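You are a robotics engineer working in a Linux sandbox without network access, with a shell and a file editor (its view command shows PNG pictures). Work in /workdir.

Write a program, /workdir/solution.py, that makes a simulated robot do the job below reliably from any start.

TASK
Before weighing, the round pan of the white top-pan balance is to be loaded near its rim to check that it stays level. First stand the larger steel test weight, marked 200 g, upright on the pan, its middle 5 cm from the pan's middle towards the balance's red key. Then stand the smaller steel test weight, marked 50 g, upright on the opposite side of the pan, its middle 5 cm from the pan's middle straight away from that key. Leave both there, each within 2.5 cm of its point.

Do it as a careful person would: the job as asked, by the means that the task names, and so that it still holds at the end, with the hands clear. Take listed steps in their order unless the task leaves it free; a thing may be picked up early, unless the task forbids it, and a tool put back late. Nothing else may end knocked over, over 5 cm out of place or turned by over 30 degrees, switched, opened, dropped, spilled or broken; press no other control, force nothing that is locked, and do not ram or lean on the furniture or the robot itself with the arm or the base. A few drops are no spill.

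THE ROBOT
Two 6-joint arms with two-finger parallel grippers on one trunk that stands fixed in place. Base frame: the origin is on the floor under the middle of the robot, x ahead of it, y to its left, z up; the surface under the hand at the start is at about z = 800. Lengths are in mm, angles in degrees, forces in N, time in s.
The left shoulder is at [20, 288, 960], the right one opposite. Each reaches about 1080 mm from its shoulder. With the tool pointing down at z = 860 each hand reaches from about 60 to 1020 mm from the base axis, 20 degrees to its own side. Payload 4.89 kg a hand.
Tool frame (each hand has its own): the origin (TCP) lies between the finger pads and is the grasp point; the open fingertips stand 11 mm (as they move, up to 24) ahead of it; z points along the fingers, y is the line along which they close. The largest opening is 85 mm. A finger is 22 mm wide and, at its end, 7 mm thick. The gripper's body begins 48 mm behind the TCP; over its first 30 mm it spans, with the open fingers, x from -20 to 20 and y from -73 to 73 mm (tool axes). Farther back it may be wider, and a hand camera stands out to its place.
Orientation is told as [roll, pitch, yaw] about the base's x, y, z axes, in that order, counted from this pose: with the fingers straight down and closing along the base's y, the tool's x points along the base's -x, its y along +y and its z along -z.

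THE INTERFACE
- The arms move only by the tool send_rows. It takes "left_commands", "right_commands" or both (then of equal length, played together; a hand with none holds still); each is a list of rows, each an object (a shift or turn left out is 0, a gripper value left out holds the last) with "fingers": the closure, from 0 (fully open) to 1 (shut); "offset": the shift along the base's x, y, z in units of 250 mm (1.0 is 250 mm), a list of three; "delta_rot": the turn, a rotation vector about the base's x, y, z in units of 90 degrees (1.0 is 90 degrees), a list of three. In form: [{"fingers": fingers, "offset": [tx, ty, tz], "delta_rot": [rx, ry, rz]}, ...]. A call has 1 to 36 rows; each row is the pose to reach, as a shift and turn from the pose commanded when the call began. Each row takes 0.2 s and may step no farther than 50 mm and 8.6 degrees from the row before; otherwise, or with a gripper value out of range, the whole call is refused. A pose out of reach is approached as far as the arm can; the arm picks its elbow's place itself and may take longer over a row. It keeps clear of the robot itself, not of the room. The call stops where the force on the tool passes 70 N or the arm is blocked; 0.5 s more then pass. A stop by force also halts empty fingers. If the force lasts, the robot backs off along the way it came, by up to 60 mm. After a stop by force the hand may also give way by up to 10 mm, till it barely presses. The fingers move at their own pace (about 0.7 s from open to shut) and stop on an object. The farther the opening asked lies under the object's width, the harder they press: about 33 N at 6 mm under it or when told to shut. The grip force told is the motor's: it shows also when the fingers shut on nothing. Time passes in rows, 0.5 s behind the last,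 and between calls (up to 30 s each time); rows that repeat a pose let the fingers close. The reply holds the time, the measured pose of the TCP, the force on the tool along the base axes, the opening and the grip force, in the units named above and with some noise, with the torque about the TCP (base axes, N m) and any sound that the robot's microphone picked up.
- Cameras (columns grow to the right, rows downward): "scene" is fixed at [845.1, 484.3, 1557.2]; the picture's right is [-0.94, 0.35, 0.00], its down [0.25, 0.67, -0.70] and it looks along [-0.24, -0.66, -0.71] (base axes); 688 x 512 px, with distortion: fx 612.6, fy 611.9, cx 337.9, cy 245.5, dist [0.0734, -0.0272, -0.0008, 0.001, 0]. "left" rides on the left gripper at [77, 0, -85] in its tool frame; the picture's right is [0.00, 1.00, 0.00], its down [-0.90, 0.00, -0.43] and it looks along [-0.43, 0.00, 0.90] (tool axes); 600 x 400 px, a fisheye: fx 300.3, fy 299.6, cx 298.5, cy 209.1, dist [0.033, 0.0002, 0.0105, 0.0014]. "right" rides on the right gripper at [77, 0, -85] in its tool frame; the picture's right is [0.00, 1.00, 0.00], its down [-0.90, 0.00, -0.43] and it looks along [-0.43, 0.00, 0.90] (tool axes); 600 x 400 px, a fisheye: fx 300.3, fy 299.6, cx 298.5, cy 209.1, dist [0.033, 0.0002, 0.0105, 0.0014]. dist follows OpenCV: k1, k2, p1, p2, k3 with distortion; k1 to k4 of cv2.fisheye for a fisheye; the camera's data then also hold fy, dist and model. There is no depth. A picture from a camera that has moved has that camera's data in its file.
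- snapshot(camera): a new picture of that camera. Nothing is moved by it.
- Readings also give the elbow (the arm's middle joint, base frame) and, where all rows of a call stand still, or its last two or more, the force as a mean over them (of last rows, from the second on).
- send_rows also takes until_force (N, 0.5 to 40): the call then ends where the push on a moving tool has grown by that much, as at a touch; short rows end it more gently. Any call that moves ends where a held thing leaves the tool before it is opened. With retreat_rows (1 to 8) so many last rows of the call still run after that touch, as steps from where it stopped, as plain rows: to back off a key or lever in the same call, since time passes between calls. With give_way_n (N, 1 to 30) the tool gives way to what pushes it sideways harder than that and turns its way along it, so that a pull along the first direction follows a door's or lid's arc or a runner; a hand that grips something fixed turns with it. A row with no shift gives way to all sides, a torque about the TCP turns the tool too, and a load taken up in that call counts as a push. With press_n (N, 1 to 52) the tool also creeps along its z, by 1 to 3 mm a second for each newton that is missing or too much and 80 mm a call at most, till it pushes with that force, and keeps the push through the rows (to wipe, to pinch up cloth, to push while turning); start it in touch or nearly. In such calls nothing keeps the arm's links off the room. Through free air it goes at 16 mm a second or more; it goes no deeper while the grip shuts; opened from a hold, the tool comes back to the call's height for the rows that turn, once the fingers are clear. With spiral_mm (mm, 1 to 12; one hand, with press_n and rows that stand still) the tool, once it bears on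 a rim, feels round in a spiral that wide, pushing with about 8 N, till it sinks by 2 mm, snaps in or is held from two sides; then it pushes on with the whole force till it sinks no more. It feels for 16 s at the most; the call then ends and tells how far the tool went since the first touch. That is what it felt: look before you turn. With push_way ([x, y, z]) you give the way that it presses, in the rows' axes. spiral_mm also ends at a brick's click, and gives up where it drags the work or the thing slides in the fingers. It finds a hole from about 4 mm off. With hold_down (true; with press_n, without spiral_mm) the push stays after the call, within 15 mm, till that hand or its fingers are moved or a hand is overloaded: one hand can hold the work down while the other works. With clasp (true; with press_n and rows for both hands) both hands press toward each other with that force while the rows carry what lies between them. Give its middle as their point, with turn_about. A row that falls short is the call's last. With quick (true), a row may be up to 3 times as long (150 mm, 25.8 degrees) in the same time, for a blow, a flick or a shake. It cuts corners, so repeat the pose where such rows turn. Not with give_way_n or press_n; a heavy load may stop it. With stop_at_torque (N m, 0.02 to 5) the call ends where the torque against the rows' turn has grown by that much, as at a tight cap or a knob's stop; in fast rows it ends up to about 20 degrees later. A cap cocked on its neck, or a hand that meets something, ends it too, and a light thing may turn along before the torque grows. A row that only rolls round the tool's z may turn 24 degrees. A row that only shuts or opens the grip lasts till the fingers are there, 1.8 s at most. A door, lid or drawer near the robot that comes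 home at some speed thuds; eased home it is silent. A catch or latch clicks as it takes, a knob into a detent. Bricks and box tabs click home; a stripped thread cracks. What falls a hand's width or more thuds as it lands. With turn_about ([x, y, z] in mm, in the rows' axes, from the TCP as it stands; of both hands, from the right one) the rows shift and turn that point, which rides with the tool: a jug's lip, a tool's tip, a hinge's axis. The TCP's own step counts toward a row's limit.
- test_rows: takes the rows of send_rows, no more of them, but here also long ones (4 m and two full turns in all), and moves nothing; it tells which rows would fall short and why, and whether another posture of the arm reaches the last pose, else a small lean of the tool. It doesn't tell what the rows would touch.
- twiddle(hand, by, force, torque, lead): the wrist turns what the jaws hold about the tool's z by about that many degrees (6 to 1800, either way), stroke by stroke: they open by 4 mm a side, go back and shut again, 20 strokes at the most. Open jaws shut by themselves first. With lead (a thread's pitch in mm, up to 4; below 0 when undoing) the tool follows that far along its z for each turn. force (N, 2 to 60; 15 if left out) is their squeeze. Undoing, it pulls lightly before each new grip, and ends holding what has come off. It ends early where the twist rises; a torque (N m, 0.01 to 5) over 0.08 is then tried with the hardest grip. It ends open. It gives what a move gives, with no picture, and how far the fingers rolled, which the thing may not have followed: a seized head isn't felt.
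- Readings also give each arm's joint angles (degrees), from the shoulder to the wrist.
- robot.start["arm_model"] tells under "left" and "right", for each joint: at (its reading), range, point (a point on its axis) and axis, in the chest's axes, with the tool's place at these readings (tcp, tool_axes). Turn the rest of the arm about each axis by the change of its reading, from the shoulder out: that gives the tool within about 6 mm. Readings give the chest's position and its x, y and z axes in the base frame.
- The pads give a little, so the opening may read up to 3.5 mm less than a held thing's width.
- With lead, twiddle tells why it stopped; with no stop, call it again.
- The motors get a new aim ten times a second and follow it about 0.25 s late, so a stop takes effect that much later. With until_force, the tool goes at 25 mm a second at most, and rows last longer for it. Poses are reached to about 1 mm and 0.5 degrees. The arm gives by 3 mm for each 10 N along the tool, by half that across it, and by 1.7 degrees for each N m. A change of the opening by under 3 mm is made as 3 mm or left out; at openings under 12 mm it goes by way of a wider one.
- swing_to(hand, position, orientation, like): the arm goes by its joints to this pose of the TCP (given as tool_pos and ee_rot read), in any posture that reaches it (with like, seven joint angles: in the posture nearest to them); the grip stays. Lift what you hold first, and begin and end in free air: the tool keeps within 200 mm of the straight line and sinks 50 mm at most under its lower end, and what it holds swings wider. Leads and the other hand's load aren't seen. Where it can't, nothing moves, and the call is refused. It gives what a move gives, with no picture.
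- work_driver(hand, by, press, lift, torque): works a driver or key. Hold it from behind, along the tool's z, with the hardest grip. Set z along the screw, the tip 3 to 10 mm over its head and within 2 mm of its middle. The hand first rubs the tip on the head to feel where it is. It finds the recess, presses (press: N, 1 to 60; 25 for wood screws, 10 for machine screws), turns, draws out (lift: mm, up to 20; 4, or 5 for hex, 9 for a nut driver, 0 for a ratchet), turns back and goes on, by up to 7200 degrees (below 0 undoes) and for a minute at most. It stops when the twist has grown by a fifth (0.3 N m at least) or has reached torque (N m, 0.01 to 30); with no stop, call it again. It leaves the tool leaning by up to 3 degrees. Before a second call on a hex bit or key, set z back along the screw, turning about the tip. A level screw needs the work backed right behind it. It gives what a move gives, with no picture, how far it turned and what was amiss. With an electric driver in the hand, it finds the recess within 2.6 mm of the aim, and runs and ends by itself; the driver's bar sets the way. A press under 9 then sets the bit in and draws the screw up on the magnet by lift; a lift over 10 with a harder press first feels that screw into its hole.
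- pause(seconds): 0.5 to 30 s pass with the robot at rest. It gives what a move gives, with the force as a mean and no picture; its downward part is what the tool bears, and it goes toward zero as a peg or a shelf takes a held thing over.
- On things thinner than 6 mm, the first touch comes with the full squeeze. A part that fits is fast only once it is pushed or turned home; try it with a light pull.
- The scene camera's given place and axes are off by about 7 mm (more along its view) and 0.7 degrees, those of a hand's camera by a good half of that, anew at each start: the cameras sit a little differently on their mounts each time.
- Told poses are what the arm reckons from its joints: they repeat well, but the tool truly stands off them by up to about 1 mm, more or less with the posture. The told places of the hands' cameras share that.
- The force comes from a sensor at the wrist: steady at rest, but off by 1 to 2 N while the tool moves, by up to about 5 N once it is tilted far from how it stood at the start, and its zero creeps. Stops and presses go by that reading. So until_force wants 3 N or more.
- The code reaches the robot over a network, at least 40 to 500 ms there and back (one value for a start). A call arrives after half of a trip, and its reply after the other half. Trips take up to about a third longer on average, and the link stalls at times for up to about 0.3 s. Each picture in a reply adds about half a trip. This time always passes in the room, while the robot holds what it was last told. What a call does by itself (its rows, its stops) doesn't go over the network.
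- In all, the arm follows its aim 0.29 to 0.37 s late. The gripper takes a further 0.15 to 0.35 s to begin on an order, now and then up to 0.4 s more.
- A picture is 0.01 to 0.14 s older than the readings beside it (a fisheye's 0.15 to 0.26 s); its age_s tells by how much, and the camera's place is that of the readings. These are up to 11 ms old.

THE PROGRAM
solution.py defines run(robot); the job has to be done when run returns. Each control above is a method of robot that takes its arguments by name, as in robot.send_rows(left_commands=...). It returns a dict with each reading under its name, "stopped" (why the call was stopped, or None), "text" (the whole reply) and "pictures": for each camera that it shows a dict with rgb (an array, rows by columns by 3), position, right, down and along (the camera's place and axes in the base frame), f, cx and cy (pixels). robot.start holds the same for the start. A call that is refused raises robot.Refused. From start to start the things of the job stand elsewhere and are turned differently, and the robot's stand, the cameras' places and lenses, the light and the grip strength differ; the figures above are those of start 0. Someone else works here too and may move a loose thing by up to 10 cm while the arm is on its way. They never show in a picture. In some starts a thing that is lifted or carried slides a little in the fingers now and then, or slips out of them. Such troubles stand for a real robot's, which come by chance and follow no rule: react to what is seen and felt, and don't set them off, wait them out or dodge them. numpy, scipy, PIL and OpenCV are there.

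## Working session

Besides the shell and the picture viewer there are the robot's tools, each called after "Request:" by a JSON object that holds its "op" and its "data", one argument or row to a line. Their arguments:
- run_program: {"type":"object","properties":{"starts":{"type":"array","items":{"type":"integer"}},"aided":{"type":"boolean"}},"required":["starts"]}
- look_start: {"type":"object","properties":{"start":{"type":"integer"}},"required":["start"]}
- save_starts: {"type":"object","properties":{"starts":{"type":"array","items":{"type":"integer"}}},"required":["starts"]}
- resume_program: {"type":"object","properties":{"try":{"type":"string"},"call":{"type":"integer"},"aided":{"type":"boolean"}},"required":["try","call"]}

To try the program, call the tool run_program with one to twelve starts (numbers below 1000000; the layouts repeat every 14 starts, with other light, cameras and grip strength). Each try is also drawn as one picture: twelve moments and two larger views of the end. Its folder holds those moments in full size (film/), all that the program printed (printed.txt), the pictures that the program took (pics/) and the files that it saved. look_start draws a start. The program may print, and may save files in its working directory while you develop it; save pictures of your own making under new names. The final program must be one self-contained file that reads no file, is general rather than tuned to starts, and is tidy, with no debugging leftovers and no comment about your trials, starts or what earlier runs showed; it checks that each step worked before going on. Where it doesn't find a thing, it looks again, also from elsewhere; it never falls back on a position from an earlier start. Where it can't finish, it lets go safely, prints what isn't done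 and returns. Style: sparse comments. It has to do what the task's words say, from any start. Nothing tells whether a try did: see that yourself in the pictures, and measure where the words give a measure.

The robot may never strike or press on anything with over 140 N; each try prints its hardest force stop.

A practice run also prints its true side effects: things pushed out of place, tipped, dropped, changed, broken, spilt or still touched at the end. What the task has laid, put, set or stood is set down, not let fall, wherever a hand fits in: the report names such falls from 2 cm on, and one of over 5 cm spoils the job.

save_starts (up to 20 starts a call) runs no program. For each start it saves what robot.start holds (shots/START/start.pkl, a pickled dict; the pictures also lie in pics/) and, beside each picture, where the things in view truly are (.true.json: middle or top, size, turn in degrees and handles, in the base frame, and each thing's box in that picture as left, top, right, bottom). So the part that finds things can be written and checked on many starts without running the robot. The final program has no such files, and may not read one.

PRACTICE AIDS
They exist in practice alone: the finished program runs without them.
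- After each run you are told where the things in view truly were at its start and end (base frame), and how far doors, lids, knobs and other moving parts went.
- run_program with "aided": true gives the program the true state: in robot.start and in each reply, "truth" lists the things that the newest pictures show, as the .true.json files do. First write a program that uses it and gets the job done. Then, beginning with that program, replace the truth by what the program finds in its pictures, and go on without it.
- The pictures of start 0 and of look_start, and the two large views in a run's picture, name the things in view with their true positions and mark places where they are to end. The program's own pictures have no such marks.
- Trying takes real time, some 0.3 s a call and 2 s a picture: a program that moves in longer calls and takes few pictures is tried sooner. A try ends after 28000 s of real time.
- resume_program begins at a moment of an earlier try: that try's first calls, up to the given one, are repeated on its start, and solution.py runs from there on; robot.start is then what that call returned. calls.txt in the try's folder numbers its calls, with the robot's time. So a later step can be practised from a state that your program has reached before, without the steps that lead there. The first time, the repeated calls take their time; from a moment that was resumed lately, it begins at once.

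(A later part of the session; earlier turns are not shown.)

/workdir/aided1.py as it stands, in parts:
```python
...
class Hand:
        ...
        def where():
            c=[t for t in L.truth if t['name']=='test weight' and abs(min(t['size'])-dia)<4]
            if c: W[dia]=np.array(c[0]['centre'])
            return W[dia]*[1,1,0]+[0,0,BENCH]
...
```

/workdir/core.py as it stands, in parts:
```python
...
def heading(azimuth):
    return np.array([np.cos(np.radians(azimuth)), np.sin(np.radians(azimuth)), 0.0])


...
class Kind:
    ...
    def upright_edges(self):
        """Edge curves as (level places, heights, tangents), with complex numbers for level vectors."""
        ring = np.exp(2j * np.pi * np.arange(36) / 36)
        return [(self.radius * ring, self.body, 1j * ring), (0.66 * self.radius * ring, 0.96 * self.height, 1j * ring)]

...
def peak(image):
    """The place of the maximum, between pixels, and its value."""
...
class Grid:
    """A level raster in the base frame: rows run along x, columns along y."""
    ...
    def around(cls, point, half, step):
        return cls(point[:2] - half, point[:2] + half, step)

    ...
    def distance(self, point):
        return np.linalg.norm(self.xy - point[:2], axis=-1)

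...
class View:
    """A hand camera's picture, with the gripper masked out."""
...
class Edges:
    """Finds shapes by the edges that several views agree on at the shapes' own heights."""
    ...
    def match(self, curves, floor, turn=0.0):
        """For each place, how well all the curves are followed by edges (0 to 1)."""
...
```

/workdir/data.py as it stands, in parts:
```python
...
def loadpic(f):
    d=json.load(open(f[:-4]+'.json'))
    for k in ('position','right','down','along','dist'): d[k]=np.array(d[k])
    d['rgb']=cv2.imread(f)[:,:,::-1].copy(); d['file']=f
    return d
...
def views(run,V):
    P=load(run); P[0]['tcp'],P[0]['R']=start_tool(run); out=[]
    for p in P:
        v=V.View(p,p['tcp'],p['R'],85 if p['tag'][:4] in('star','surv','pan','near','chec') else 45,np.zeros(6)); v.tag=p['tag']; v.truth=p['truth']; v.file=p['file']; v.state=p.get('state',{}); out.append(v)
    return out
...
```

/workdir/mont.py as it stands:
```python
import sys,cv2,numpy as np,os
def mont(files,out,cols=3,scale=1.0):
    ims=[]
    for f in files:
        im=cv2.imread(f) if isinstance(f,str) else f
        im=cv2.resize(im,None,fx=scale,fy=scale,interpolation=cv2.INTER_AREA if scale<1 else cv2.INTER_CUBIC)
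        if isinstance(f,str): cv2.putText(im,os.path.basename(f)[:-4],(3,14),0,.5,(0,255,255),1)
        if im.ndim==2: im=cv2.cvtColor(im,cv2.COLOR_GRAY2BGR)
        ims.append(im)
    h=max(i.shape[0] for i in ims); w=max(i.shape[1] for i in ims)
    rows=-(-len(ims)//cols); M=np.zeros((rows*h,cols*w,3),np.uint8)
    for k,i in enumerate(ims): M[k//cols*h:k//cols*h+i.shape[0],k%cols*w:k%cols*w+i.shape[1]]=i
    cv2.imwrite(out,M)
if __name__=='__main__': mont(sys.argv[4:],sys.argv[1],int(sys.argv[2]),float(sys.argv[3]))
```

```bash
        score = edges.match(kind.upright_edges(), self.bench)
        for turn in range(0, 180, 15):
            score = np.maximum(score, edges.match(kind.lying_edges(), self.bench, turn))
        inside, around = (cv2.filter2D(self.empty, -1, disc / disc.sum())
                          for disc in (self.grid.disc(kind.radius), self.grid.disc(kind.radius + 25)))
        score = (score + 0.3 * (around - inside)) * (around > 0.3) * ~self.balance.covers(self.grid.xy)
        for _ in range(3):
            place = self.grid.place(peak(score)[0])
            score[self.grid.distance(place) < 40] = 0
            yield place


# Moving

class Hand:
    def __init__(self, robot, name, azimuth):
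        self.robot, self.name, self.azimuth = robot, name, azimuth
        self.mount = np.zeros(6)
        self.take(robot.start)

    def take(self, reading):
        self.tcp = np.array(reading[f"{self.name}_tool_pos"])
        turn = Rotation.from_euler("xyz", reading[f"{self.name}_ee_rot"], degrees=True)
        self.tool = turn.as_matrix() @ np.diag([-1.0, 1.0, -1.0])
        self.opening = reading[f"{self.name}_gripper_width"]
        self.grip_force = reading[f"{self.name}_finger_force"]
        self.azimuth += wrapped(np.degrees(np.arctan2(self.tool[0, 1], -self.tool[1, 1])) - self.azimuth)
        tilt = np.degrees(np.arctan2(self.tool[:, 2] @ heading(self.azimuth), -self.tool[2, 2]))
        self.pose = np.r_[self.tcp, self.azimuth, tilt]

    def commands(self, poses, opening=None):
        rows = []
        for pose in poses:
            turn = Rotation.from_matrix(attitude(*pose[3:]) @ self.tool.T).as_rotvec(degrees=True)
            rows.append({"offset": ((pose[:3] - self.tcp) / 250).tolist(), "delta_rot": (turn / 90).tolist()})
            if opening is not None:
                rows[-1]["fingers"] = float(np.clip(1 - opening / FULL_OPENING, 0, 1))
        return {f"{self.name}_commands": rows}

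    def move(self, *poses, stride=35, opening=None, settle=2, **options):
        """Goes through the poses; tells whether it got there without a stop."""
        way = steps([self.pose, *poses], stride)
        way += way[-1:] * settle
        for first in range(0, len(way), 24):
            reply = self.robot.send_rows(**self.commands(way[first:first + 24], opening), **options)
            self.take(reply)
            if reply["stopped"]:
                return False
        return True

    def reaches(self, *poses):
        way = steps([self.pose, *poses], 400, turn=40)
        return not any("fall short" in key for key in self.robot.test_rows(**self.commands(way)))

    def set_opening(self, opening):
        self.move(self.pose, opening=opening, settle=4)

    def holds(self, width):
        return abs(self.opening - width) < 3 and self.grip_force > 8

    def view(self, picture):
        return View(picture, self.tcp, self.tool, self.opening, self.mount)

    def look(self):
        return self.view(self.robot.snapshot(camera=self.name)["pictures"][self.name])


@dataclass
class Plan:
    """One pick and put: the hand's poses, the width between the pads, and the weight before and after."""
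    grip: np.ndarray
    put: np.ndarray
    width: float
    weight: Weight
    result: Weight

    @property
    def shape(self):
        load = (self.weight.shape() - self.grip[:3]) @ attitude(*self.grip[3:])
        return np.r_[hand_shape(self.width), load]


def grip_pose(weight, width, azimuth, tilt, ahead):
    """The pose that has the fingers' lowest corner just over the floor, so far ahead of the weight's middle."""
    tool = attitude(azimuth, tilt)
    corner = fingertips(width) * tool[:, 2] - np.sign(tilt) * FINGER_WIDTH / 2 * tool[:, 0]
    return np.r_[np.r_[weight.place, weight.floor + TIP_GAP] + ahead * heading(azimuth) - corner, azimuth, tilt]


def grips(weight):
    """Ways to take a weight, as (cost, purpose, width, pose). Purposes are to place it, stand it up or shift it."""
    kind, width = weight.kind, 2 * weight.kind.radius
    for azimuth in range(-45, 345, 15) if weight.upright else ():
        for tilt in (30, 38, 45):
            yield tilt - 30, "place", width, grip_pose(weight, width, azimuth, tilt, -1)
        for ahead in (0, -6):
            yield 60 - ahead, "shift", width, grip_pose(weight, width, azimuth, 0, ahead)
    for quarter in () if weight.upright else range(-4, 4):
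        azimuth = weight.knob % 360 + 90 * quarter
        if not -45 < azimuth < 345:
            continue
        if quarter % 2 == 0:
            tilt = 50 if quarter % 4 else -40
            ahead = np.sign(tilt) * (kind.body / 2 - TIP_GAP - FINGER_WIDTH * np.cos(np.radians(tilt)))
            yield 0, "stand", width, grip_pose(weight, width, azimuth, tilt, ahead)
        for tilt, back in product((0, 20, 40), (0, 5)):
            pose = grip_pose(weight, kind.height if quarter % 2 else width, azimuth, tilt, -back - 4 * np.sign(tilt))
            if quarter % 2:
                pose[:3] += (kind.height - kind.body) / 2 * heading(weight.knob)
            yield 40 + 15 * (quarter % 2) + back + tilt / 4, "shift", kind.height if quarter % 2 else width, pose


# The job

class Job:
    def __init__(self, robot):
        self.robot = robot
        self.hand = Hand(robot, "left", 180.0)
        self.grid = Grid((200, -600), (1150, 520), 1.5)
        self.bench, self.balance, self.terrain = BENCH, None, None
        self.surveys = 0
        self.failed_grips = []

    def go(self, pose, opening=None):
        """Moves the empty hand over everything to a pose."""
        high = min(self.bench + TRAVEL, pose[2] if pose[2] > self.bench + TALLEST + 15 else np.inf)
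        way = [raised(end, high - end[2]) for end in (self.hand.pose, pose) if end[2] < high - 5]
        if self.hand.pose[2] < high - 5:
            self.hand.move(way.pop(0), settle=0)
        if not self.hand.move(*way, pose, opening=opening):
            raise Setback("the hand met something on its way")

    def views_from(self, poses):
        views = []
        for pose in np.array(poses, float):
            if self.hand.reaches(pose):
                self.go(pose, FULL_OPENING)
                views.append(self.hand.look())
        return views

    def survey(self, wider):
        """Views of the bench in three rows, the farthest one looking ahead."""
        shift = 40 * (self.surveys % 2) * wider
        self.surveys += 1
        ys = np.linspace(260 + 110 * wider, -380 - 60 * wider, 6 + wider)
        rows = ((320, 12, ys), (440, 12, ys[::-1]), (580, 32, ys))
        return self.views_from([(x + shift, y, self.bench + 200, np.interp(y, (-380, 370), (-20, 35)), tilt)
                                for x, tilt, row in rows for y in row])

    def view_pan(self):
        balance = self.balance
        spots = balance.pan[:2] + np.array([(140, -60), (50, -65), (70, 0), (50, 65), (140, 60)]) @ balance.axes
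        return self.views_from([(*spot, balance.pan[2] + 110, balance.facing + 22, 36) for spot in spots])

    def prepare(self):
        """Parks the right hand, measures the camera's mount and finds the balance. Gives the survey's views."""
        right = Hand(self.robot, "right", -180.0)
        right.move(np.array([420, -700, max(right.tcp[2], 1250), -180, 0]))
        first = [self.hand.view(self.robot.start["pictures"]["left"])]
        first += self.views_from([(480, 0, self.bench + 220, 180, 0), (450, 100, self.bench + 220, 100, 0)])
        for wider in (False, True, True):
            views = self.survey(wider)
            if not wider:
                self.hand.mount, self.bench = calibrate(first + views, Grid((250, -520), (780, 400), 1.25))
                for view in views:
                    view.correct(self.hand.mount)
            ahead = [view for view in views if view.position[0] > 560]
            self.balance = find_balance(ahead, Grid((450, -550), (1200, 550), 3.0), self.bench + np.arange(50, 100, 6))
            if self.balance:
                return views
        raise Setback("the balance was not found")

    def check_pan(self):
        """Measures the pan and the key anew from close by, and gives the weights that are on the balance."""
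        views, pan = self.view_pan(), self.balance.pan
        self.balance = find_balance(views, Grid.around(pan, 125, 1.0), pan[2] + np.arange(-9, 10, 1.5)) or self.balance
        balance, grid = self.balance, Grid.around(self.balance.pan, 150, 0.8)
        on_pan = grid.distance(balance.pan) < balance.RADIUS
        on_housing = balance.covers(grid.xy) & (balance.local(grid.xy)[0] < balance.TOP_END + 5) & ~on_pan
        return Edges(views, grid).weights([(balance.pan[2], on_pan), (balance.pan[2] - balance.STEP, on_housing)])

    def inspect(self, place):
        """The weights on the bench near a place, from five views close above it."""
        azimuth = np.interp(place[1], (-380, 370), (-20, 35))
        middle = np.r_[place, self.bench + 135] - 50 * heading(azimuth)
        offsets = [60 * heading(azimuth + turn) for turn in (180, 90, 0, -90)] + [0 * UP]
        views = self.views_from([(*(middle + offset), azimuth, 14) for offset in offsets])
        grid = Grid.around(place, 65, 0.7)
        return Edges(views, grid).weights([(self.bench, (grid.distance(place) < 35) & ~self.balance.covers(grid.xy))])

    def search(self, kind, views):
        for place in self.terrain.likely_places(views, kind):
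            weight = self.inspect(place).get(kind)
            if weight:
                return weight
        return None

    def puts(self, weight, purpose, grip):
        """Ways to set the weight down from a grip, as (cost, azimuth, tilt, the weight as it will be)."""
        kind, (azimuth, tilt) = weight.kind, grip[3:]
        if purpose == "place":
            result = Weight(kind, self.balance.goal(kind), self.balance.pan[2])
            yield from ((turn / 2, self.balance.facing + 10 + turn, tilt, result) for turn in (0, 10, 20, 35))
            return
        for rank, spot in enumerate(self.spots):
            if purpose == "stand":
                for turned in range(15, 330, 45):
                    yield 10 * rank, turned, tilt - np.copysign(90, tilt), Weight(kind, spot, self.bench)
            elif weight.upright:
                yield 10 * rank, 20, tilt, Weight(kind, spot, self.bench)
            else:
                for knob in (200, 230):
                    turned = (azimuth + knob - weight.knob) % 360
                    yield 10 * rank + (knob - 200) / 3, turned, tilt, Weight(kind, spot, self.bench, knob)

    def plan(self, weight):
        """The cheapest pick and put within reach that brings the weight on."""
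        self.spots = list(self.terrain.free_spots(weight.place))
        options = []
        for cost, purpose, width, grip in grips(weight):
            shape = hand_shape(width + SPARE_OPENING)
            cost += self.terrain.tightness(grip, shape) + abs(grip[3] - 10) / 15
            cost += 30 * sum(gap(grip, old) < 15 and abs(grip[3] - old[3]) < 20 for old in self.failed_grips)
            held = (weight.middle - grip[:3]) @ attitude(*grip[3:])
            for extra, azimuth, tilt, result in self.puts(weight, purpose, grip):
                put = np.r_[result.middle - attitude(azimuth, tilt) @ held, azimuth, tilt]
                extra += 3 * self.terrain.tightness(put, shape) + abs(azimuth - grip[3]) / 20
                options.append((cost + extra, Plan(grip, put, width, weight, result)))
        reached = {}
        for _, plan in sorted(options, key=lambda option: option[0]):
            for pose in (plan.put, plan.grip):
                if tuple(pose) not in reached:
                    reached[tuple(pose)] = self.hand.reaches(raised(pose, 110), raised(pose, -10))
                if not reached[tuple(pose)]:
                    break
            else:
                return plan
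        raise Setback(f"the {weight.kind.name} weight is out of reach")

    def low_way(self, poses, shape):
        """The way through the poses that keeps the load just clear of whatever is under it."""
        way = np.array([poses[0], *steps([pose * [1, 1, 0, 1, 1] for pose in poses], 15)])
        needs = np.array([self.terrain.lowest(way, shape, margin) for margin in Terrain.MARGINS])
        count = np.arange(len(way))
        lowest = needs[np.minimum(np.minimum(count, count[::-1]), 2), count]
        way[:, 2] = (lowest - 25 * np.abs(count[:, None] - count)).max(1) + CLEARANCE
        return way, (way[:, 2] - self.bench).sum() + (needs[3] - needs[2]).sum() / 4

    def route(self, plan):
        """The legs of the carry. The last one begins where the weight leaves the bench for the balance."""
        def at(pose, places):
            return [np.r_[place, pose[2:]] for place in places]

        start, end, shape = plan.grip, plan.put, plan.shape
        leaves, enters = (self.balance.covers(weight.place) for weight in (plan.weight, plan.result))
        if leaves and enters:
            return [self.low_way([start, end], shape)[0]]
        out = [start] + (at(start, self.balance.lane(plan.weight.place)[::-1]) if leaves else [])
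        into = (at(end, self.balance.lane(plan.result.place)) if enters else []) + [end]
        detours = [(out[-1] + into[0]) / 2 + (dx, dy, 0, 0, 0) for dx, dy in product(range(-150, 151, 30), repeat=2)]
        way, _ = min((self.low_way(out + [via, into[0]], shape) for via in detours), key=lambda option: option[1])
        return [way, self.low_way(into, shape)[0]] if enters else [way]

    def is_there(self, weight):
        """Whether the camera, from just over the grip, still shows the weight where it was."""
        edges = Edges([self.hand.look()], Grid.around(weight.place, 45, 0.5), slant=70)
        fit = edges.best(weight.kind, weight.floor, edges.grid.distance(weight.place) < 5, [weight.knob])
        return fit.score > (0.15 if weight.upright else 0.06)

    def held_level(self, plan):
        """How far under the TCP the camera shows the base of an upright weight in the fingers, or None."""
        kind, below = plan.weight.kind, plan.grip[2] - plan.weight.floor
        place = self.hand.tcp + self.hand.tool @ ((plan.weight.middle - plan.grip[:3]) @ attitude(*plan.grip[3:]))
        edges = Edges([self.hand.look()], Grid.around(place, 30, 0.3))
        allowed = edges.grid.distance(place) < 9
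        fits = [edges.best(kind, self.hand.tcp[2] - below - slide, allowed, [None]) for slide in range(-8, 32, 2)]
        best = max(fits, key=lambda fit: fit.score)
        return self.hand.tcp[2] - best.floor if best.score > 0.12 else None

    def let_go(self, width):
        self.hand.set_opening(width + SPARE_OPENING)
        self.hand.move(raised(self.hand.pose, 50), stride=15, settle=0)

    def set_down(self, plan, pose):
        """Lowers the weight till it is borne, and lets go."""
        touched = not self.hand.move(raised(pose, -8), stride=2, settle=0, until_force=4)
        held = self.hand.holds(plan.width)
        self.let_go(plan.width)
        if not (touched and held):
            raise Setback("the weight was not felt to land")

    def pick(self, plan):
        hand = self.hand
        self.go(raised(plan.grip, 50), plan.width + SPARE_OPENING)
        if not self.is_there(plan.weight):
            self.failed_grips.append(plan.grip)
            raise Setback("the weight is no longer where it was seen")
        if hand.move(plan.grip, stride=5, until_force=6):
            hand.set_opening(plan.width - SQUEEZE)
            if hand.holds(plan.width):
                return
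            self.let_go(plan.width)
        self.failed_grips.append(plan.grip)
        raise Setback("the fingers did not get hold of the weight")

    def carry(self, plan, way):
        arrived = self.hand.move(*way, stride=22, settle=1)
        if not self.hand.holds(plan.width):
            self.let_go(plan.width)
            raise Setback("the weight slipped out of the fingers")
        if not arrived:
            done = way[:np.argmin([gap(pose, self.hand.pose) for pose in way]) + 1]
            self.hand.move(*(raised(pose, 20) for pose in done[::-1]), stride=22)
            self.set_down(plan, raised(way[0], -CLEARANCE))
            raise Setback("the carried weight met something")

    def transfer(self, plan):
        legs = self.route(plan)
        self.pick(plan)
        if len(legs) == 2:
            gripped = self.held_level(plan)
            self.carry(plan, legs[0])
            now = self.held_level(plan)
            if gripped is not None and (now is None or now - gripped > 7):
                self.set_down(plan, raised(legs[0][-1], -CLEARANCE))
                raise Setback("the weight slid in the fingers")
        self.carry(plan, legs[-1])
        self.set_down(plan, plan.put)

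    def undone(self, on_balance):
        def in_place(kind):
            weight = on_balance.get(kind)
            return weight and weight.upright and gap(weight.place, self.balance.goal(kind)) < GOAL_TOLERANCE
        return [kind for kind in (LARGE, SMALL) if not in_place(kind)]

    def work(self):
        """Looks, and moves the first weight that is not in place, till both are. Gives those that are not."""
        views, misses = self.prepare(), 0
        for _ in range(ROUNDS):
            on_balance = self.check_pan()
            undone = self.undone(on_balance)
            if not undone or misses > 2:
                return undone
            try:
                views = views or self.survey(misses > 0)
                self.terrain = Terrain(views, self.grid, self.bench, self.balance)
                weight = on_balance.pop(undone[0], None) or self.search(undone[0], views)
                misses = 0 if weight else misses + 1
                if weight:
                    self.terrain.lay_out(weight, on_balance.values())
                    self.transfer(self.plan(weight))
            except Setback as setback:
                print(f"{undone[0].name} weight: {setback}; looking again")
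            views = None
        return self.undone(self.check_pan())


def run(robot):
    job = Job(robot)
    try:
        undone = job.work()
    except (Setback, robot.Refused) as trouble:
        print(f"Stopped: {trouble}")
        undone = [LARGE, SMALL]
    job.go(np.array([500, 150, job.bench + 250, 25, 15]))
    for kind in undone:
        print(f"Not done: the {kind.name} weight was not seen standing at its point on the pan.")
    if not undone:
        print("Both weights stand at their points on the pan.")
E
cat > dev.py <<'E'


# ---- development hooks (not part of the final program)
import json as _json, time as _time, traceback as _tb, pickle as _pk
_T={'truth':{}, 't':0,'n':0}
def P(*a):
    with open('out.txt','a') as f: print('%5.0f'%_T['t'],*a,file=f)
def _r(x,n=1): return np.round(np.asarray(x,float),n).tolist()
def _w(w): return None if w is None else '%s %s z%.1f %s s%.2f'%(w.kind.name,_r(w.place),w.floor,'up' if w.upright else 'knob %d'%w.knob,w.score)
def _tr(): return ' T:'+' '.join('%d@%s/%d'%(d,_r(t['centre'],0),t['tilt']) for d,t in _T['truth'].items()) if _T['truth'] else ''
def _note(r):
    _T['t']=r.get('time_s',_T['t'])
    for t in r.get('truth') or []:
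        if t['name']=='test weight': _T['truth'][31 if min(t['size'])>25 else 19]=t
_VL=[]
def _wrap(cls,name,after):
    f=getattr(cls,name) if isinstance(cls,type) else globals()[name]
    def g(*a,**k):
        t=_time.process_time(); old=_T.get('tag'); 
        if cls is Job and name not in('go','views_from'): _T['tag']=name
        try: r=f(*a,**k)
        except Setback as e:
            if name in('transfer','plan'): P('SETBACK',e,_tr())
            raise
        finally: _T['tag']=old
        s=after(r,*a,**k)
        if s: P(name,s,'(%.0fs)'%(_time.process_time()-t) if _time.process_time()-t>3 else '')
        return r
    if isinstance(cls,type): setattr(cls,name,g)
    else: globals()[name]=g
_wrap(Hand,'take',lambda r,s,rd:(_note(rd),rd.get('stopped') and 'STOP %s at %s w%.1f F%s'%(rd['stopped'][:70],_r(s.pose,0),s.opening,rd.get(s.name+'_contact_force')))[1])
def _view(r,s,pic):
    _VL.append(dict(tag=_T.get('tag'),tcp=s.tcp,tool=s.tool,opening=s.opening,mount=s.mount,truth=dict(_T['truth']),t=_T['t'],cam=pic['position'])); _pk.dump(_VL,open('views.pkl','wb'))
_wrap(Hand,'view',_view)
_wrap(Hand,'reaches',lambda r,s,*p:None if r else 'no '+str(_r(p[-1],0)))
_wrap(None,'calibrate',lambda r,*a:'%s %.1f'%(_r(r[0]),r[1]))
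_wrap(None,'find_balance',lambda r,*a:'none' if r is None else '%s key %s facing %.1f'%(_r(r.pan),_r(r.key-r.pan),r.facing))
_wrap(Job,'prepare',lambda *a:None); _wrap(Job,'survey',lambda r,*a:'%d views'%len(r))
_wrap(Job,'check_pan',lambda r,s:'; '.join(_w(w) for w in r.values())+_tr()+' ')
_wrap(Job,'inspect',lambda r,s,p:'%s: '%_r(p,0)+'; '.join(_w(w) for w in r.values())+_tr())
def _plan(r,s,w):
    cv2.imwrite('map_%04d.png'%_T['t'],np.clip((s.terrain.maps[0]-s.bench)*1.8,0,255).astype(np.uint8)[::-1,::-1])
    sh=hand_shape(r.width+SPARE_OPENING)
    return 'grip %s tight %d put %s tight %d -> %s'%(_r(r.grip,0),s.terrain.tightness(r.grip,sh),_r(r.put,0),s.terrain.tightness(r.put,sh),_w(r.result))
_wrap(Job,'plan',_plan)
_wrap(Job,'route',lambda r,s,p:' | '.join('n%d z%s'%(len(w),[int(z) for z in w[::3,2]-s.bench]) for w in r))
_best=Edges.best
def _b(s,*a): _T['fit']=_best(s,*a); return _T['fit']
Edges.best=_b
_wrap(Job,'is_there',lambda r,s,w:'%s %s'%(r,_w(_T['fit']))+_tr())
_wrap(Job,'held_level',lambda r,s,p:'%s tcp %s w%.1f f%.0f'%(r and round(r,1),_r(s.hand.tcp,0),s.hand.opening,s.hand.grip_force)+_tr())
_wrap(Job,'carry',lambda r,s,*a:'tcp %s'%_r(s.hand.tcp,0)+_tr())
_wrap(Job,'transfer',lambda r,s,p:'ok'+_tr())
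_run=run
def run(robot):
    try: _run(robot)
    except Exception: P(_tb.format_exc()); raise
    P('END',_tr())
E
cat > mk.sh <<'E'
cd /workdir && cat core.py dev.py > solution.py && python -c "import solution"
E
sh mk.sh; wc core.py
```

```text
  869  4979 42150 core.py
```

Request:
{"op": "run_program", "data": {
  "starts": [0],
  "aided": true
}}

```text
start 0: the program ran to its end; ended at 607 s after 765 calls; force stops 0; side effects: none; picture: runs/007_start0/film.png
truly, at the start (base frame, mm): test weight middle [560.0, -128.0, 822.0], turned 4.0 degrees; top pan balance pan top [820.0, 100.0, 872.0], turned -90.0 degrees; test weight middle [456.0, -245.0, 814.0], turned -8.0 degrees; sample bottle cap middle [635.0, -40.0, 897.0], turned -90.0 degrees; top pan balance tare key middle [661.0, 100.0, 839.0], slid to -0.0 (shut 0.0, open 3.0); top pan balance power key middle [661.0, 165.0, 839.0], slid to -0.0 (shut 0.0, open 3.0); top pan balance cal key middle [661.0, 35.0, 839.0], slid to -0.0 (shut 0.0, open 3.0); mortar middle [610.0, 270.0, 832.0], turned -90.0 degrees; sample bottle middle [635.0, -40.0, 851.0], turned -90.0 degrees; acidity meter electrode holder middle [804.0, -283.0, 1052.0], slid to 0.1 (shut 0.0, open 110.0); glass beaker middle [645.0, -310.0, 836.0], turned -90.0 degrees; glass beaker middle [645.0, -220.0, 836.0], turned -90.0 degrees; top pan balance middle [780.0, 100.0, 836.0], turned -90.0 degrees; glass beaker middle [660.0, -400.0, 847.0], turned -90.0 degrees; glass beaker middle [645.0, -130.0, 836.0], turned -90.0 degrees; tag printer print key middle [740.0, 385.0, 890.0], slid to -0.0 (shut 0.0, open 3.0)
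truly, at the end (base frame, mm): test weight middle [774.0, 119.0, 894.0], turned 30.0 degrees; top pan balance pan top [820.0, 100.0, 872.0], turned -90.0 degrees; test weight middle [866.0, 81.0, 886.0], turned -14.0 degrees; top pan balance power key middle [661.0, 165.0, 839.0], slid to -0.0 (shut 0.0, open 3.0); top pan balance tare key middle [661.0, 100.0, 839.0], slid to -0.0 (shut 0.0, open 3.0); mortar middle [610.0, 270.0, 832.0], turned -90.0 degrees; sample bottle cap middle [635.0, -40.0, 897.0], turned -90.0 degrees; top pan balance cal key middle [661.0, 35.0, 839.0], slid to -0.0 (shut 0.0, open 3.0); sample bottle middle [635.0, -40.0, 851.0], turned -90.0 degrees; top pan balance middle [780.0, 100.0, 836.0], turned -90.0 degrees; tag printer print key middle [740.0, 385.0, 890.0], slid to -0.0 (shut 0.0, open 3.0); pestle middle [553.0, 430.0, 817.0], turned -82.0 degrees; glass beaker middle [645.0, -130.0, 836.0], turned -90.0 degrees; acidity meter power key middle [742.0, -110.0, 842.0], slid to -0.0 (shut 0.0, open 3.0); burette stopcock middle [720.0, -844.0, 1000.0], turned to 0.0 degrees (shut 0.0, open 90.0); tag printer power key middle [740.0, 460.0, 890.0], slid to -0.0 (shut 0.0, open 3.0)
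truly, parts that move: top pan balance tare key slides from 0 (shut) to 3 (open) mm: -0 at the start, -0 to -0 on the way, -0 at the end; top pan balance power key slides from 0 (shut) to 3 (open) mm: -0 at the start, -0 to -0 on the way, -0 at the end; top pan balance cal key slides from 0 (shut) to 3 (open) mm: -0 at the start, -0 to -0 on the way, -0 at the end; acidity meter electrode holder slides from 0 (shut) to 110 (open) mm: 0.1 at the start, 0.1 to 0.1 on the way, 0.1 at the end; tag printer print key slides from 0 (shut) to 3 (open) mm: -0 at the start, -0 to -0 on the way, -0 at the end; acidity meter power key slides from 0 (shut) to 3 (open) mm: -0 at the start, -0 to -0 on the way, -0 at the end; burette stopcock turns from 0 (shut) to 90 (open) degrees: 0 at the start, 0 to 0 on the way, 0 at the end; acidity meter read key slides from 0 (shut) to 3 (open) mm: -0 at the start, -0 to -0 on the way, -0 at the end
200 g weight: the weight is no longer where it was seen; looking again
200 g weight: the weight is no longer where it was seen; looking again
200 g weight: the weight is no longer where it was seen; looking again
200 g weight: the weight is no longer where it was seen; looking again
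200 g weight: the weight is no longer where it was seen; looking again
Both weights stand at their points on the pan.
```

```bash
cd /workdir; cut -c1-220 runs/007_start0/out.txt | head -70
```

```text
   54 survey 18 views 
   54 calibrate [3.1, -2.7, 0.6, 0.5, -0.1, 0.0] 799.5 
   54 find_balance [820.7, 99.0, 873.5] key [-158.7, 64.2, -31.0] facing 0.2 
   68 find_balance [820.7, 99.8, 872.0] key [-157.1, 64.6, -31.0] facing -0.1 
   68 check_pan 200 g [696.6, 29.3] z860.0 knob 84 s0.20 T:31@[560.0, -128.0, 822.0]/0 19@[456.0, -245.0, 814.0]/0  
   68 plan grip [698.0, 39.0, 888.0, 84.0, -40.0] tight 13 put [527.0, 28.0, 826.0, 60.0, 50.0] tight 0 -> 200 g [533.0, 39.0] z799.5 up s0.00 
   68 route n24 z[108, 137, 164, 137, 69, 59, 58, 53] 
   79 is_there False 200 g [651.6, -15.7] z860.0 knob 84 s0.00 T:31@[560.0, -128.0, 822.0]/0 19@[456.0, -245.0, 814.0]/0 
   79 SETBACK the weight is no longer where it was seen  T:31@[560.0, -128.0, 822.0]/0 19@[456.0, -245.0, 814.0]/0
   92 find_balance [820.6, 99.7, 872.0] key [-157.1, 64.9, -31.0] facing -0.3 
   92 check_pan 200 g [695.6, 29.9] z860.0 knob 90 s0.29 T:31@[560.0, -128.0, 822.0]/0 19@[456.0, -245.0, 814.0]/0  
  108 reaches no [320.0, -380.0, 999.0, -20.0, 12.0] 
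  137 survey 17 views 
  137 reaches no [529.0, 33.0, 817.0, 240.0, -40.0] 
  137 reaches no [524.0, 39.0, 817.0, 195.0, -40.0] 
  137 reaches no [696.0, 41.0, 876.0, 270.0, 50.0] 
  137 reaches no [532.0, 103.0, 817.0, 240.0, -40.0] 
  137 reaches no [527.0, 110.0, 817.0, 195.0, -40.0] 
  137 plan grip [696.0, 40.0, 888.0, 90.0, -40.0] tight 13 put [528.0, 31.0, 826.0, 60.0, 50.0] tight 0 -> 200 g [534.5, 42.0] z799.5 up s0.00 
  137 route n24 z[108, 137, 164, 137, 62, 59, 58, 53] 
  147 is_there False 200 g [650.6, -15.1] z860.0 knob 90 s0.00 T:31@[560.0, -128.0, 822.0]/0 19@[456.0, -245.0, 814.0]/0 
  147 SETBACK the weight is no longer where it was seen  T:31@[560.0, -128.0, 822.0]/0 19@[456.0, -245.0, 814.0]/0
  160 find_balance [820.6, 99.6, 872.0] key [-157.3, 64.7, -31.0] facing -0.2 
  160 check_pan 200 g [695.6, 29.8] z860.0 knob 90 s0.23 T:31@[560.0, -128.0, 822.0]/0 19@[456.0, -245.0, 814.0]/0  
  207 survey 18 views 
  207 reaches no [529.0, 33.0, 817.0, 240.0, -40.0] 
  207 reaches no [524.0, 39.0, 817.0, 195.0, -40.0] 
  207 reaches no [696.0, 41.0, 876.0, 270.0, 50.0] 
  207 reaches no [534.0, 105.0, 817.0, 240.0, -40.0] 
  207 reaches no [528.0, 111.0, 817.0, 195.0, -40.0] 
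  207 reaches no [542.0, 103.0, 817.0, 285.0, -40.0] 
  207 reaches no [502.0, -33.0, 817.0, 240.0, -40.0] 
  207 reaches no [497.0, -27.0, 817.0, 195.0, -40.0] 
  207 reaches no [479.0, 70.0, 817.0, 285.0, -40.0] 
  207 reaches no [471.0, 72.0, 817.0, 240.0, -40.0] 
  207 reaches no [465.0, 78.0, 817.0, 195.0, -40.0] 
  207 plan grip [696.0, 40.0, 888.0, 90.0, -40.0] tight 13 put [528.0, 31.0, 826.0, 60.0, 50.0] tight 0 -> 200 g [534.5, 42.0] z799.5 up s0.00 
  207 route n23 z[108, 162, 162, 112, 58, 60, 57, 51] 
  219 is_there False 200 g [650.6, -15.2] z860.0 knob 90 s0.00 T:31@[560.0, -128.0, 822.0]/0 19@[456.0, -245.0, 814.0]/0 
  219 SETBACK the weight is no longer where it was seen  T:31@[560.0, -128.0, 822.0]/0 19@[456.0, -245.0, 814.0]/0
  233 find_balance [820.7, 99.5, 872.0] key [-157.1, 64.7, -31.0] facing -0.2 
  233 check_pan 200 g [695.7, 30.1] z860.0 knob 90 s0.26 T:31@[560.0, -128.0, 822.0]/0 19@[456.0, -245.0, 814.0]/0  (3s)
  249 reaches no [320.0, -380.0, 999.0, -20.0, 12.0] 
  277 survey 17 views 
  277 reaches no [528.0, 31.0, 817.0, 240.0, -40.0] 
  277 reaches no [522.0, 38.0, 817.0, 195.0, -40.0] 
  277 reaches no [696.0, 42.0, 876.0, 270.0, 50.0] 
  277 reaches no [532.0, 102.0, 817.0, 240.0, -40.0] 
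  277 reaches no [527.0, 108.0, 817.0, 195.0, -40.0] 
  277 reaches no [540.0, 100.0, 817.0, 285.0, -40.0] 
  277 reaches no [497.0, -28.0, 817.0, 195.0, -40.0] 
  277 reaches no [502.0, -35.0, 817.0, 240.0, -40.0] 
  277 reaches no [477.0, 69.0, 817.0, 285.0, -40.0] 
  277 reaches no [469.0, 70.0, 817.0, 240.0, -40.0] 
  277 reaches no [464.0, 77.0, 817.0, 195.0, -40.0] 
  277 reaches no [536.0, 30.0, 817.0, 285.0, -40.0] 
  277 reaches no [696.0, 30.0, 876.0, 270.0, 0.0] 
  277 reaches no [696.0, 35.0, 876.0, 270.0, 0.0] 
  277 reaches no [696.0, 32.0, 878.0, 270.0, 20.0] 
  277 reaches no [696.0, 37.0, 878.0, 270.0, 20.0] 
  277 reaches no [696.0, 41.0, 878.0, 270.0, 40.0] 
  277 reaches no [696.0, 46.0, 878.0, 270.0, 40.0] 
  277 reaches no [539.0, 43.0, 818.0, 200.0, 20.0] 
  277 reaches no [544.0, 113.0, 818.0, 200.0, 20.0] 
  277 plan grip [696.0, 40.0, 888.0, 90.0, -40.0] tight 13 put [527.0, 30.0, 826.0, 60.0, 50.0] tight 0 -> 200 g [533.0, 40.5] z799.5 up s0.00 
  277 route n23 z[108, 162, 162, 112, 58, 60, 57, 51] 
  295 is_there False 200 g [650.7, -14.9] z860.0 knob 90 s0.00 T:31@[560.0, -128.0, 822.0]/0 19@[456.0, -245.0, 814.0]/0 
  295 SETBACK the weight is no longer where it was seen  T:31@[560.0, -128.0, 822.0]/0 19@[456.0, -245.0, 814.0]/0
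  309 find_balance [821.3, 99.7, 870.5] key [-158.0, 64.9, -31.0] facing -0.1 
  309 check_pan 200 g [697.2, 28.6] z858.5 knob 84 s0.21 T:31@[560.0, -128.0, 822.0]/0 19@[456.0, -245.0, 814.0]/0  
```

```bash
cd /workdir && grep -v "reaches no" runs/007_start0/out.txt | cut -c1-200 | tail -26; ls runs/007_start0/ | head -30; python - <<'E'
import sys,glob; sys.path.insert(0,'/workdir')
from mont import mont
f=sorted(glob.glob('/workdir/runs/007_start0/map_*.png'))
import cv2
p=sorted(glob.glob('/workdir/runs/007_start0/pics/*_left.png'))
mont([cv2.resize(cv2.imread(f[-2]),(600,508)),cv2.resize(cv2.imread(f[-1]),(600,508)),p[-1],p[-3]],'/tmp/a.png',2)
E
```

```text
  455 inspect [562.0, -128.0]: 200 g [561.9, -128.2] z799.5 up s0.46 T:31@[560.0, -128.0, 822.0]/0 19@[456.0, -245.0, 814.0]/0 
  455 plan grip [559.0, -127.0, 828.0, -15.0, 30.0] tight 3 put [772.0, 118.0, 899.0, 10.0, 30.0] tight 0 -> 200 g [775.2, 118.7] z870.5 up s0.00 
  455 route n19 z[50, 50, 50, 50, 50, 50, 50] | n14 z[107, 160, 120, 121, 121] 
  460 is_there True 200 g [561.3, -129.0] z799.5 up s0.41 T:31@[560.0, -128.0, 822.0]/0 19@[456.0, -245.0, 814.0]/0 
  466 held_level 46.5 tcp [559.0, -128.0, 828.0] w30.7 f25 T:31@[560.0, -127.0, 822.0]/0 19@[456.0, -245.0, 814.0]/0 
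  471 carry tcp [596.0, 132.0, 850.0] T:31@[597.0, 133.0, 844.0]/0 19@[456.0, -245.0, 814.0]/0 
  471 held_level 40.5 tcp [596.0, 132.0, 850.0] w30.7 f25 T:31@[597.0, 133.0, 844.0]/0 19@[456.0, -245.0, 814.0]/0 
  476 carry tcp [772.0, 118.0, 920.0] T:31@[773.0, 119.0, 915.0]/0 19@[456.0, -245.0, 814.0]/0 
  480 take STOP stopped in row 14 (left hand): the force on the tool changed by as muc at [772.0, 118.0, 900.0, 10.0, 30.0] w30.7 F[0.8, -1.4, -0.7] 
  483 transfer ok T:31@[774.0, 119.0, 894.0]/0 19@[456.0, -245.0, 814.0]/0 
  494 find_balance [821.4, 99.7, 870.5] key [-157.8, 65.1, -31.0] facing -0.2 
  494 check_pan 200 g [774.1, 120.0] z870.5 up s0.39 T:31@[774.0, 119.0, 894.0]/0 19@[456.0, -245.0, 814.0]/0  
  540 survey 18 views 
  558 inspect [457.0, -245.0]: 50 g [457.3, -245.6] z799.5 up s0.43 T:31@[774.0, 119.0, 894.0]/0 19@[456.0, -245.0, 814.0]/0 
  558 plan grip [454.0, -246.0, 829.0, 15.0, 30.0] tight 0 put [864.0, 80.0, 900.0, 10.0, 30.0] tight 0 -> 50 g [867.6, 80.6] z870.5 up s0.00 
  558 route n25 z[51, 51, 51, 51, 51, 51, 51, 51, 51] | n20 z[127, 166, 110, 122, 122, 122, 122] 
  564 is_there True 50 g [457.1, -245.1] z799.5 up s0.43 T:31@[774.0, 119.0, 894.0]/0 19@[456.0, -245.0, 814.0]/0 
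  569 held_level 57.0 tcp [454.0, -246.0, 829.0] w19.1 f22 T:31@[774.0, 119.0, 894.0]/0 19@[456.0, -245.0, 814.0]/0 
  576 carry tcp [596.0, 67.0, 851.0] T:31@[774.0, 119.0, 894.0]/0 19@[598.0, 68.0, 836.0]/1 
  576 held_level 53.0 tcp [596.0, 67.0, 851.0] w19.1 f22 T:31@[774.0, 119.0, 894.0]/0 19@[598.0, 68.0, 836.0]/1 
  583 carry tcp [864.0, 80.0, 922.0] T:31@[774.0, 119.0, 894.0]/0 19@[866.0, 81.0, 907.0]/1 
  587 take STOP stopped in row 14 (left hand): the force on the tool changed by as muc at [864.0, 80.0, 901.0, 10.0, 30.0] w19.1 F[1.6, -1.5, -1.0] 
  590 transfer ok T:31@[774.0, 119.0, 894.0]/0 19@[866.0, 81.0, 886.0]/0 
  602 find_balance [821.4, 99.7, 870.5] key [-157.7, 64.9, -31.0] facing -0.2 
  602 check_pan 200 g [775.9, 119.4] z870.5 up s0.36; 50 g [867.7, 80.3] z870.5 up s0.31 T:31@[774.0, 119.0, 894.0]/0 19@[866.0, 81.0, 886.0]/0  
  607 END  T:31@[774.0, 119.0, 894.0]/0 19@[866.0, 81.0, 886.0]/0
calls.txt
film
film.png
map_0067.png
map_0137.png
map_0206.png
map_0277.png
map_0355.png
map_0455.png
map_0558.png
out.txt
pics
printed.txt
solution.py
views.pkl
```

View /tmp/a.png

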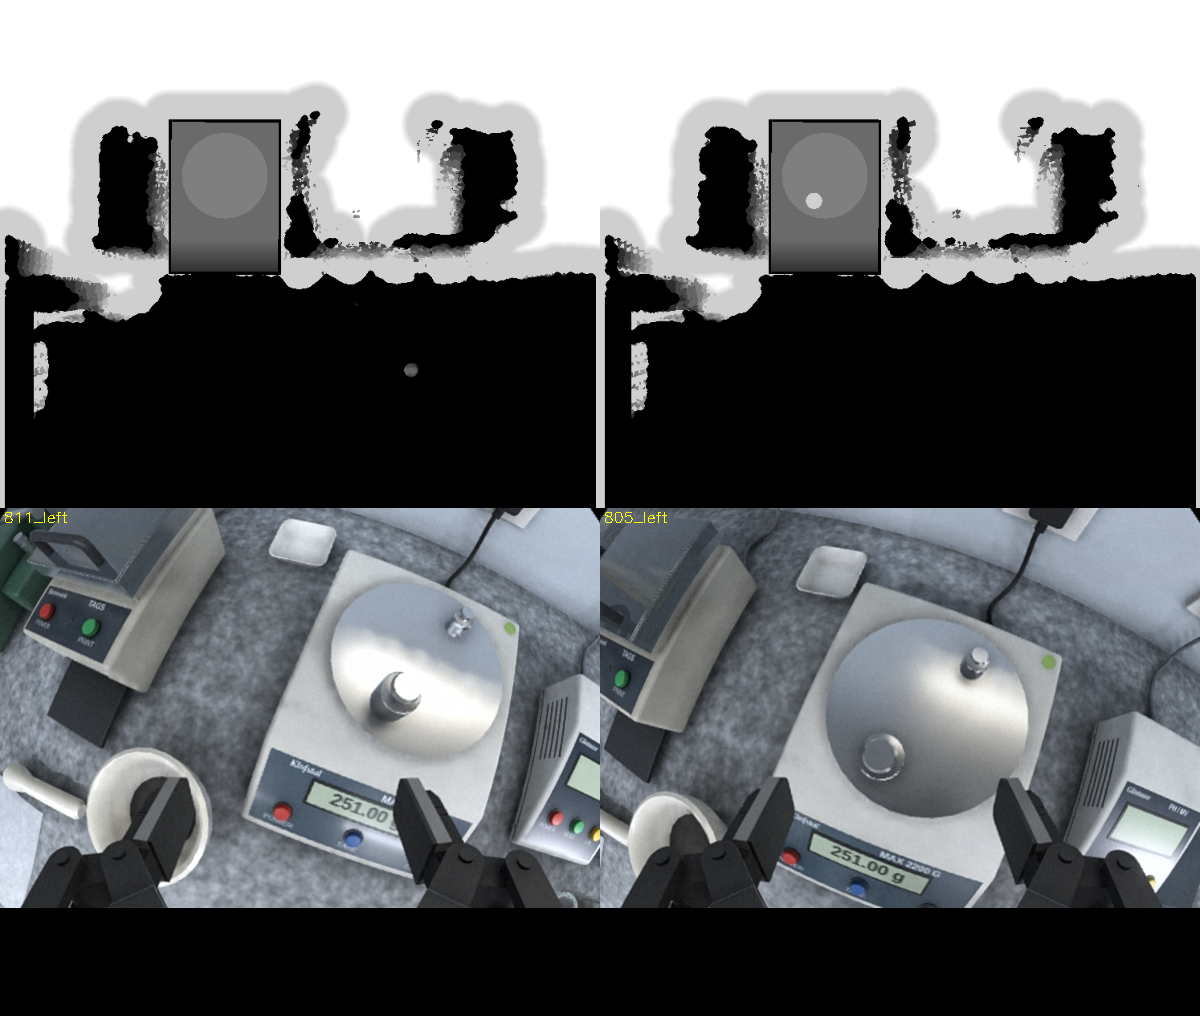

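```bash
cd /workdir && cat > d2.py <<'E'
import glob,pickle,numpy as np,cv2
from data import loadpic
import core as C
def load(run,tags=None):
    L=pickle.load(open(run+'/views.pkl','rb')); fs=sorted(glob.glob(run+'/pics/*_left.png')); out=[]
    mount=L[-1]['mount']; assert len(fs)==len(L),(len(fs),len(L))
    for f,l in zip(fs,L):
        if tags and l['tag'] not in tags: out.append(None); continue
        v=C.View(loadpic(f),l['tcp'],l['tool'],l['opening'],mount); v.__dict__.update(tag=l['tag'],tcp=l['tcp'],tool=l['tool'],truth=l['truth'],file=f,t=l['t'],opening=l['opening']); out.append(v)
    return out
def groups(run,tag):
    out=[];cur=[]
    for v in load(run,[tag])+[None]:
        if v is not None: cur.append(v)
        elif cur: out.append(cur); cur=[]
    return out
E
cat > /tmp/m.py <<'E'
import sys; sys.path.insert(0,'/workdir')
from d2 import *; from mont import mont
import data
ims=[]
for v in load('runs/007_start0',['held_level']):
    if v:
        im=cv2.imread(v.file); im[...,2]=np.where(v.clear>0,im[...,2],120); ims.append(cv2.resize(im[180:400,190:410],None,fx=1.5,fy=1.5,interpolation=2))
for r in ('runs/004_start12','runs/004_start10'):
  for p in data.load(r):
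    if p['tag'] in('grip','carry') and len(ims)<12: ims.append(cv2.resize(p['rgb'][180:400,190:410,::-1],None,fx=1.5,fy=1.5,interpolation=2))
mont(ims,'/tmp/a.png',4)
E
python /tmp/m.py
```

```text
(no output)
```

View /tmp/a.png

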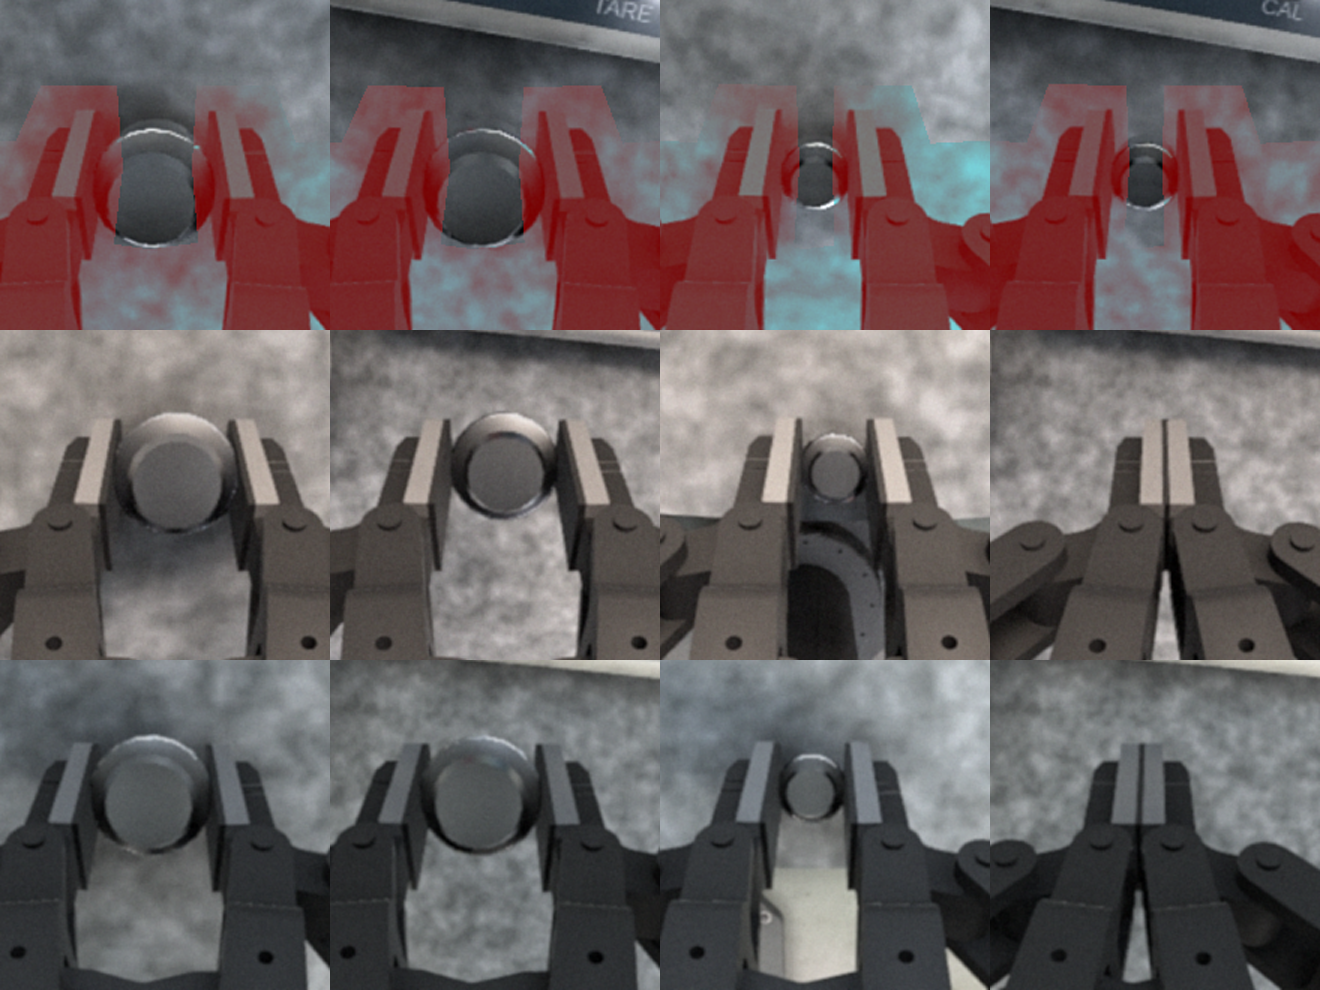

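```bash
cd /workdir && cat > t_h.py <<'E'
from d2 import *; import data,time
cal=pickle.load(open('cal.pkl','rb'))
def level(v,kind,place,z0,mode):
    v.clear[:]=1
    e=C.Edges([v],C.Grid.around(place,28,0.3)); al=e.grid.distance(place)<8; cur=kind.upright_edges()
    if mode==1: cur=cur[:1]
    sc=[(C.peak(e.match(cur,z0-s)*al)[1],s) for s in range(-8,32,2)]
    return max(sc)
t=time.time()
for r in data.RUNS:
    out=[]
    for p in data.load(r):
        if p['tag'] in('grip','carry','over'):
            W=[t for t in p['truth'] if t['name']=='test weight' and np.linalg.norm(t['centre']-p['tcp'])<35]
            if not W: continue
            kind=C.LARGE if W[0]['size'][0]>25 else C.SMALL
            v=C.View(p,p['tcp'],p['R'],30,cal[r][0]); z0=p['tcp'][2]-29
            true=z0-(W[0]['centre'][2]-kind.height/2); pl=p['tcp']+7*C.heading(0)
            a,b=level(v,kind,pl,z0,0),level(v,kind,pl,z0,1)
            out.append('%s%d %d:%d(%.2f)/%d'%(p['tag'][0],kind.radius,round(true),a[1],a[0],b[1]))
    print(r[9:],' '.join(out))
print(time.time()-t)
E
python t_h.py
```

```text
start0 g15 -1:30(0.24)/30 c15 -1:30(0.28)/28 o15 -1:-8(0.24)/12 g9 0:-8(0.21)/-8 c9 0:0(0.18)/16 o9 -1:-8(0.17)/-6
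start1 g15 0:0(0.44)/-2 c15 2:8(0.39)/8 o15 3:4(0.47)/2 g9 0:10(0.29)/30
start2 g15 1:2(0.35)/14 c15 1:2(0.38)/2 o15 1:2(0.46)/0 g9 1:14(0.30)/30 c9 1:12(0.38)/10 o9 0:8(0.33)/-4
start3 g15 1:6(0.47)/4 c15 0:4(0.48)/6 o15 0:6(0.46)/8 g9 0:30(0.31)/24 c9 0:6(0.43)/30 o9 0:6(0.43)/2
start4 g15 1:4(0.38)/2 g9 0:12(0.29)/-2 c9 0:16(0.37)/30 o9 0:6(0.35)/-4
start5 g15 1:2(0.40)/2 c15 1:0(0.38)/20 o15 1:0(0.47)/0 g9 0:18(0.30)/0 c9 1:14(0.45)/10 o9 1:12(0.30)/-6
start6 g15 -1:-8(0.19)/-8 c15 -1:30(0.22)/30 o15 -2:4(0.22)/4 g9 0:24(0.17)/30 c9 0:30(0.20)/-8 o9 0:-6(0.15)/4
start7 g15 1:2(0.33)/0 c15 1:2(0.36)/0 o15 1:0(0.46)/0 g9 0:-6(0.27)/0
start8 g15 0:2(0.40)/0 c15 0:0(0.38)/0 o15 0:2(0.48)/2 g9 1:26(0.29)/30 c9 0:20(0.37)/2 o9 0:-6(0.33)/28
start9 g15 0:2(0.38)/14 c15 0:0(0.44)/0 o15 21:12(0.19)/20 g9 0:12(0.31)/24 c9 2:14(0.43)/12
start10 g15 1:2(0.42)/2 c15 0:-2(0.40)/18 o15 0:0(0.46)/0 g9 1:14(0.34)/2
start11 g15 0:2(0.37)/18 c15 0:0(0.44)/2 o15 0:0(0.43)/0 g9 0:0(0.33)/30 c9 0:-8(0.36)/0 o9 -1:12(0.39)/12
start12 g15 0:0(0.38)/-2 c15 18:22(0.39)/20 o15 17:20(0.37)/14 g9 0:26(0.29)/30
start13 g15 0:0(0.34)/6 c15 -1:0(0.42)/0 o15 -1:-2(0.47)/0 g9 0:8(0.33)/28 c9 -1:-8(0.34)/2 o9 -1:-2(0.36)/-8
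19.142923593521118
```

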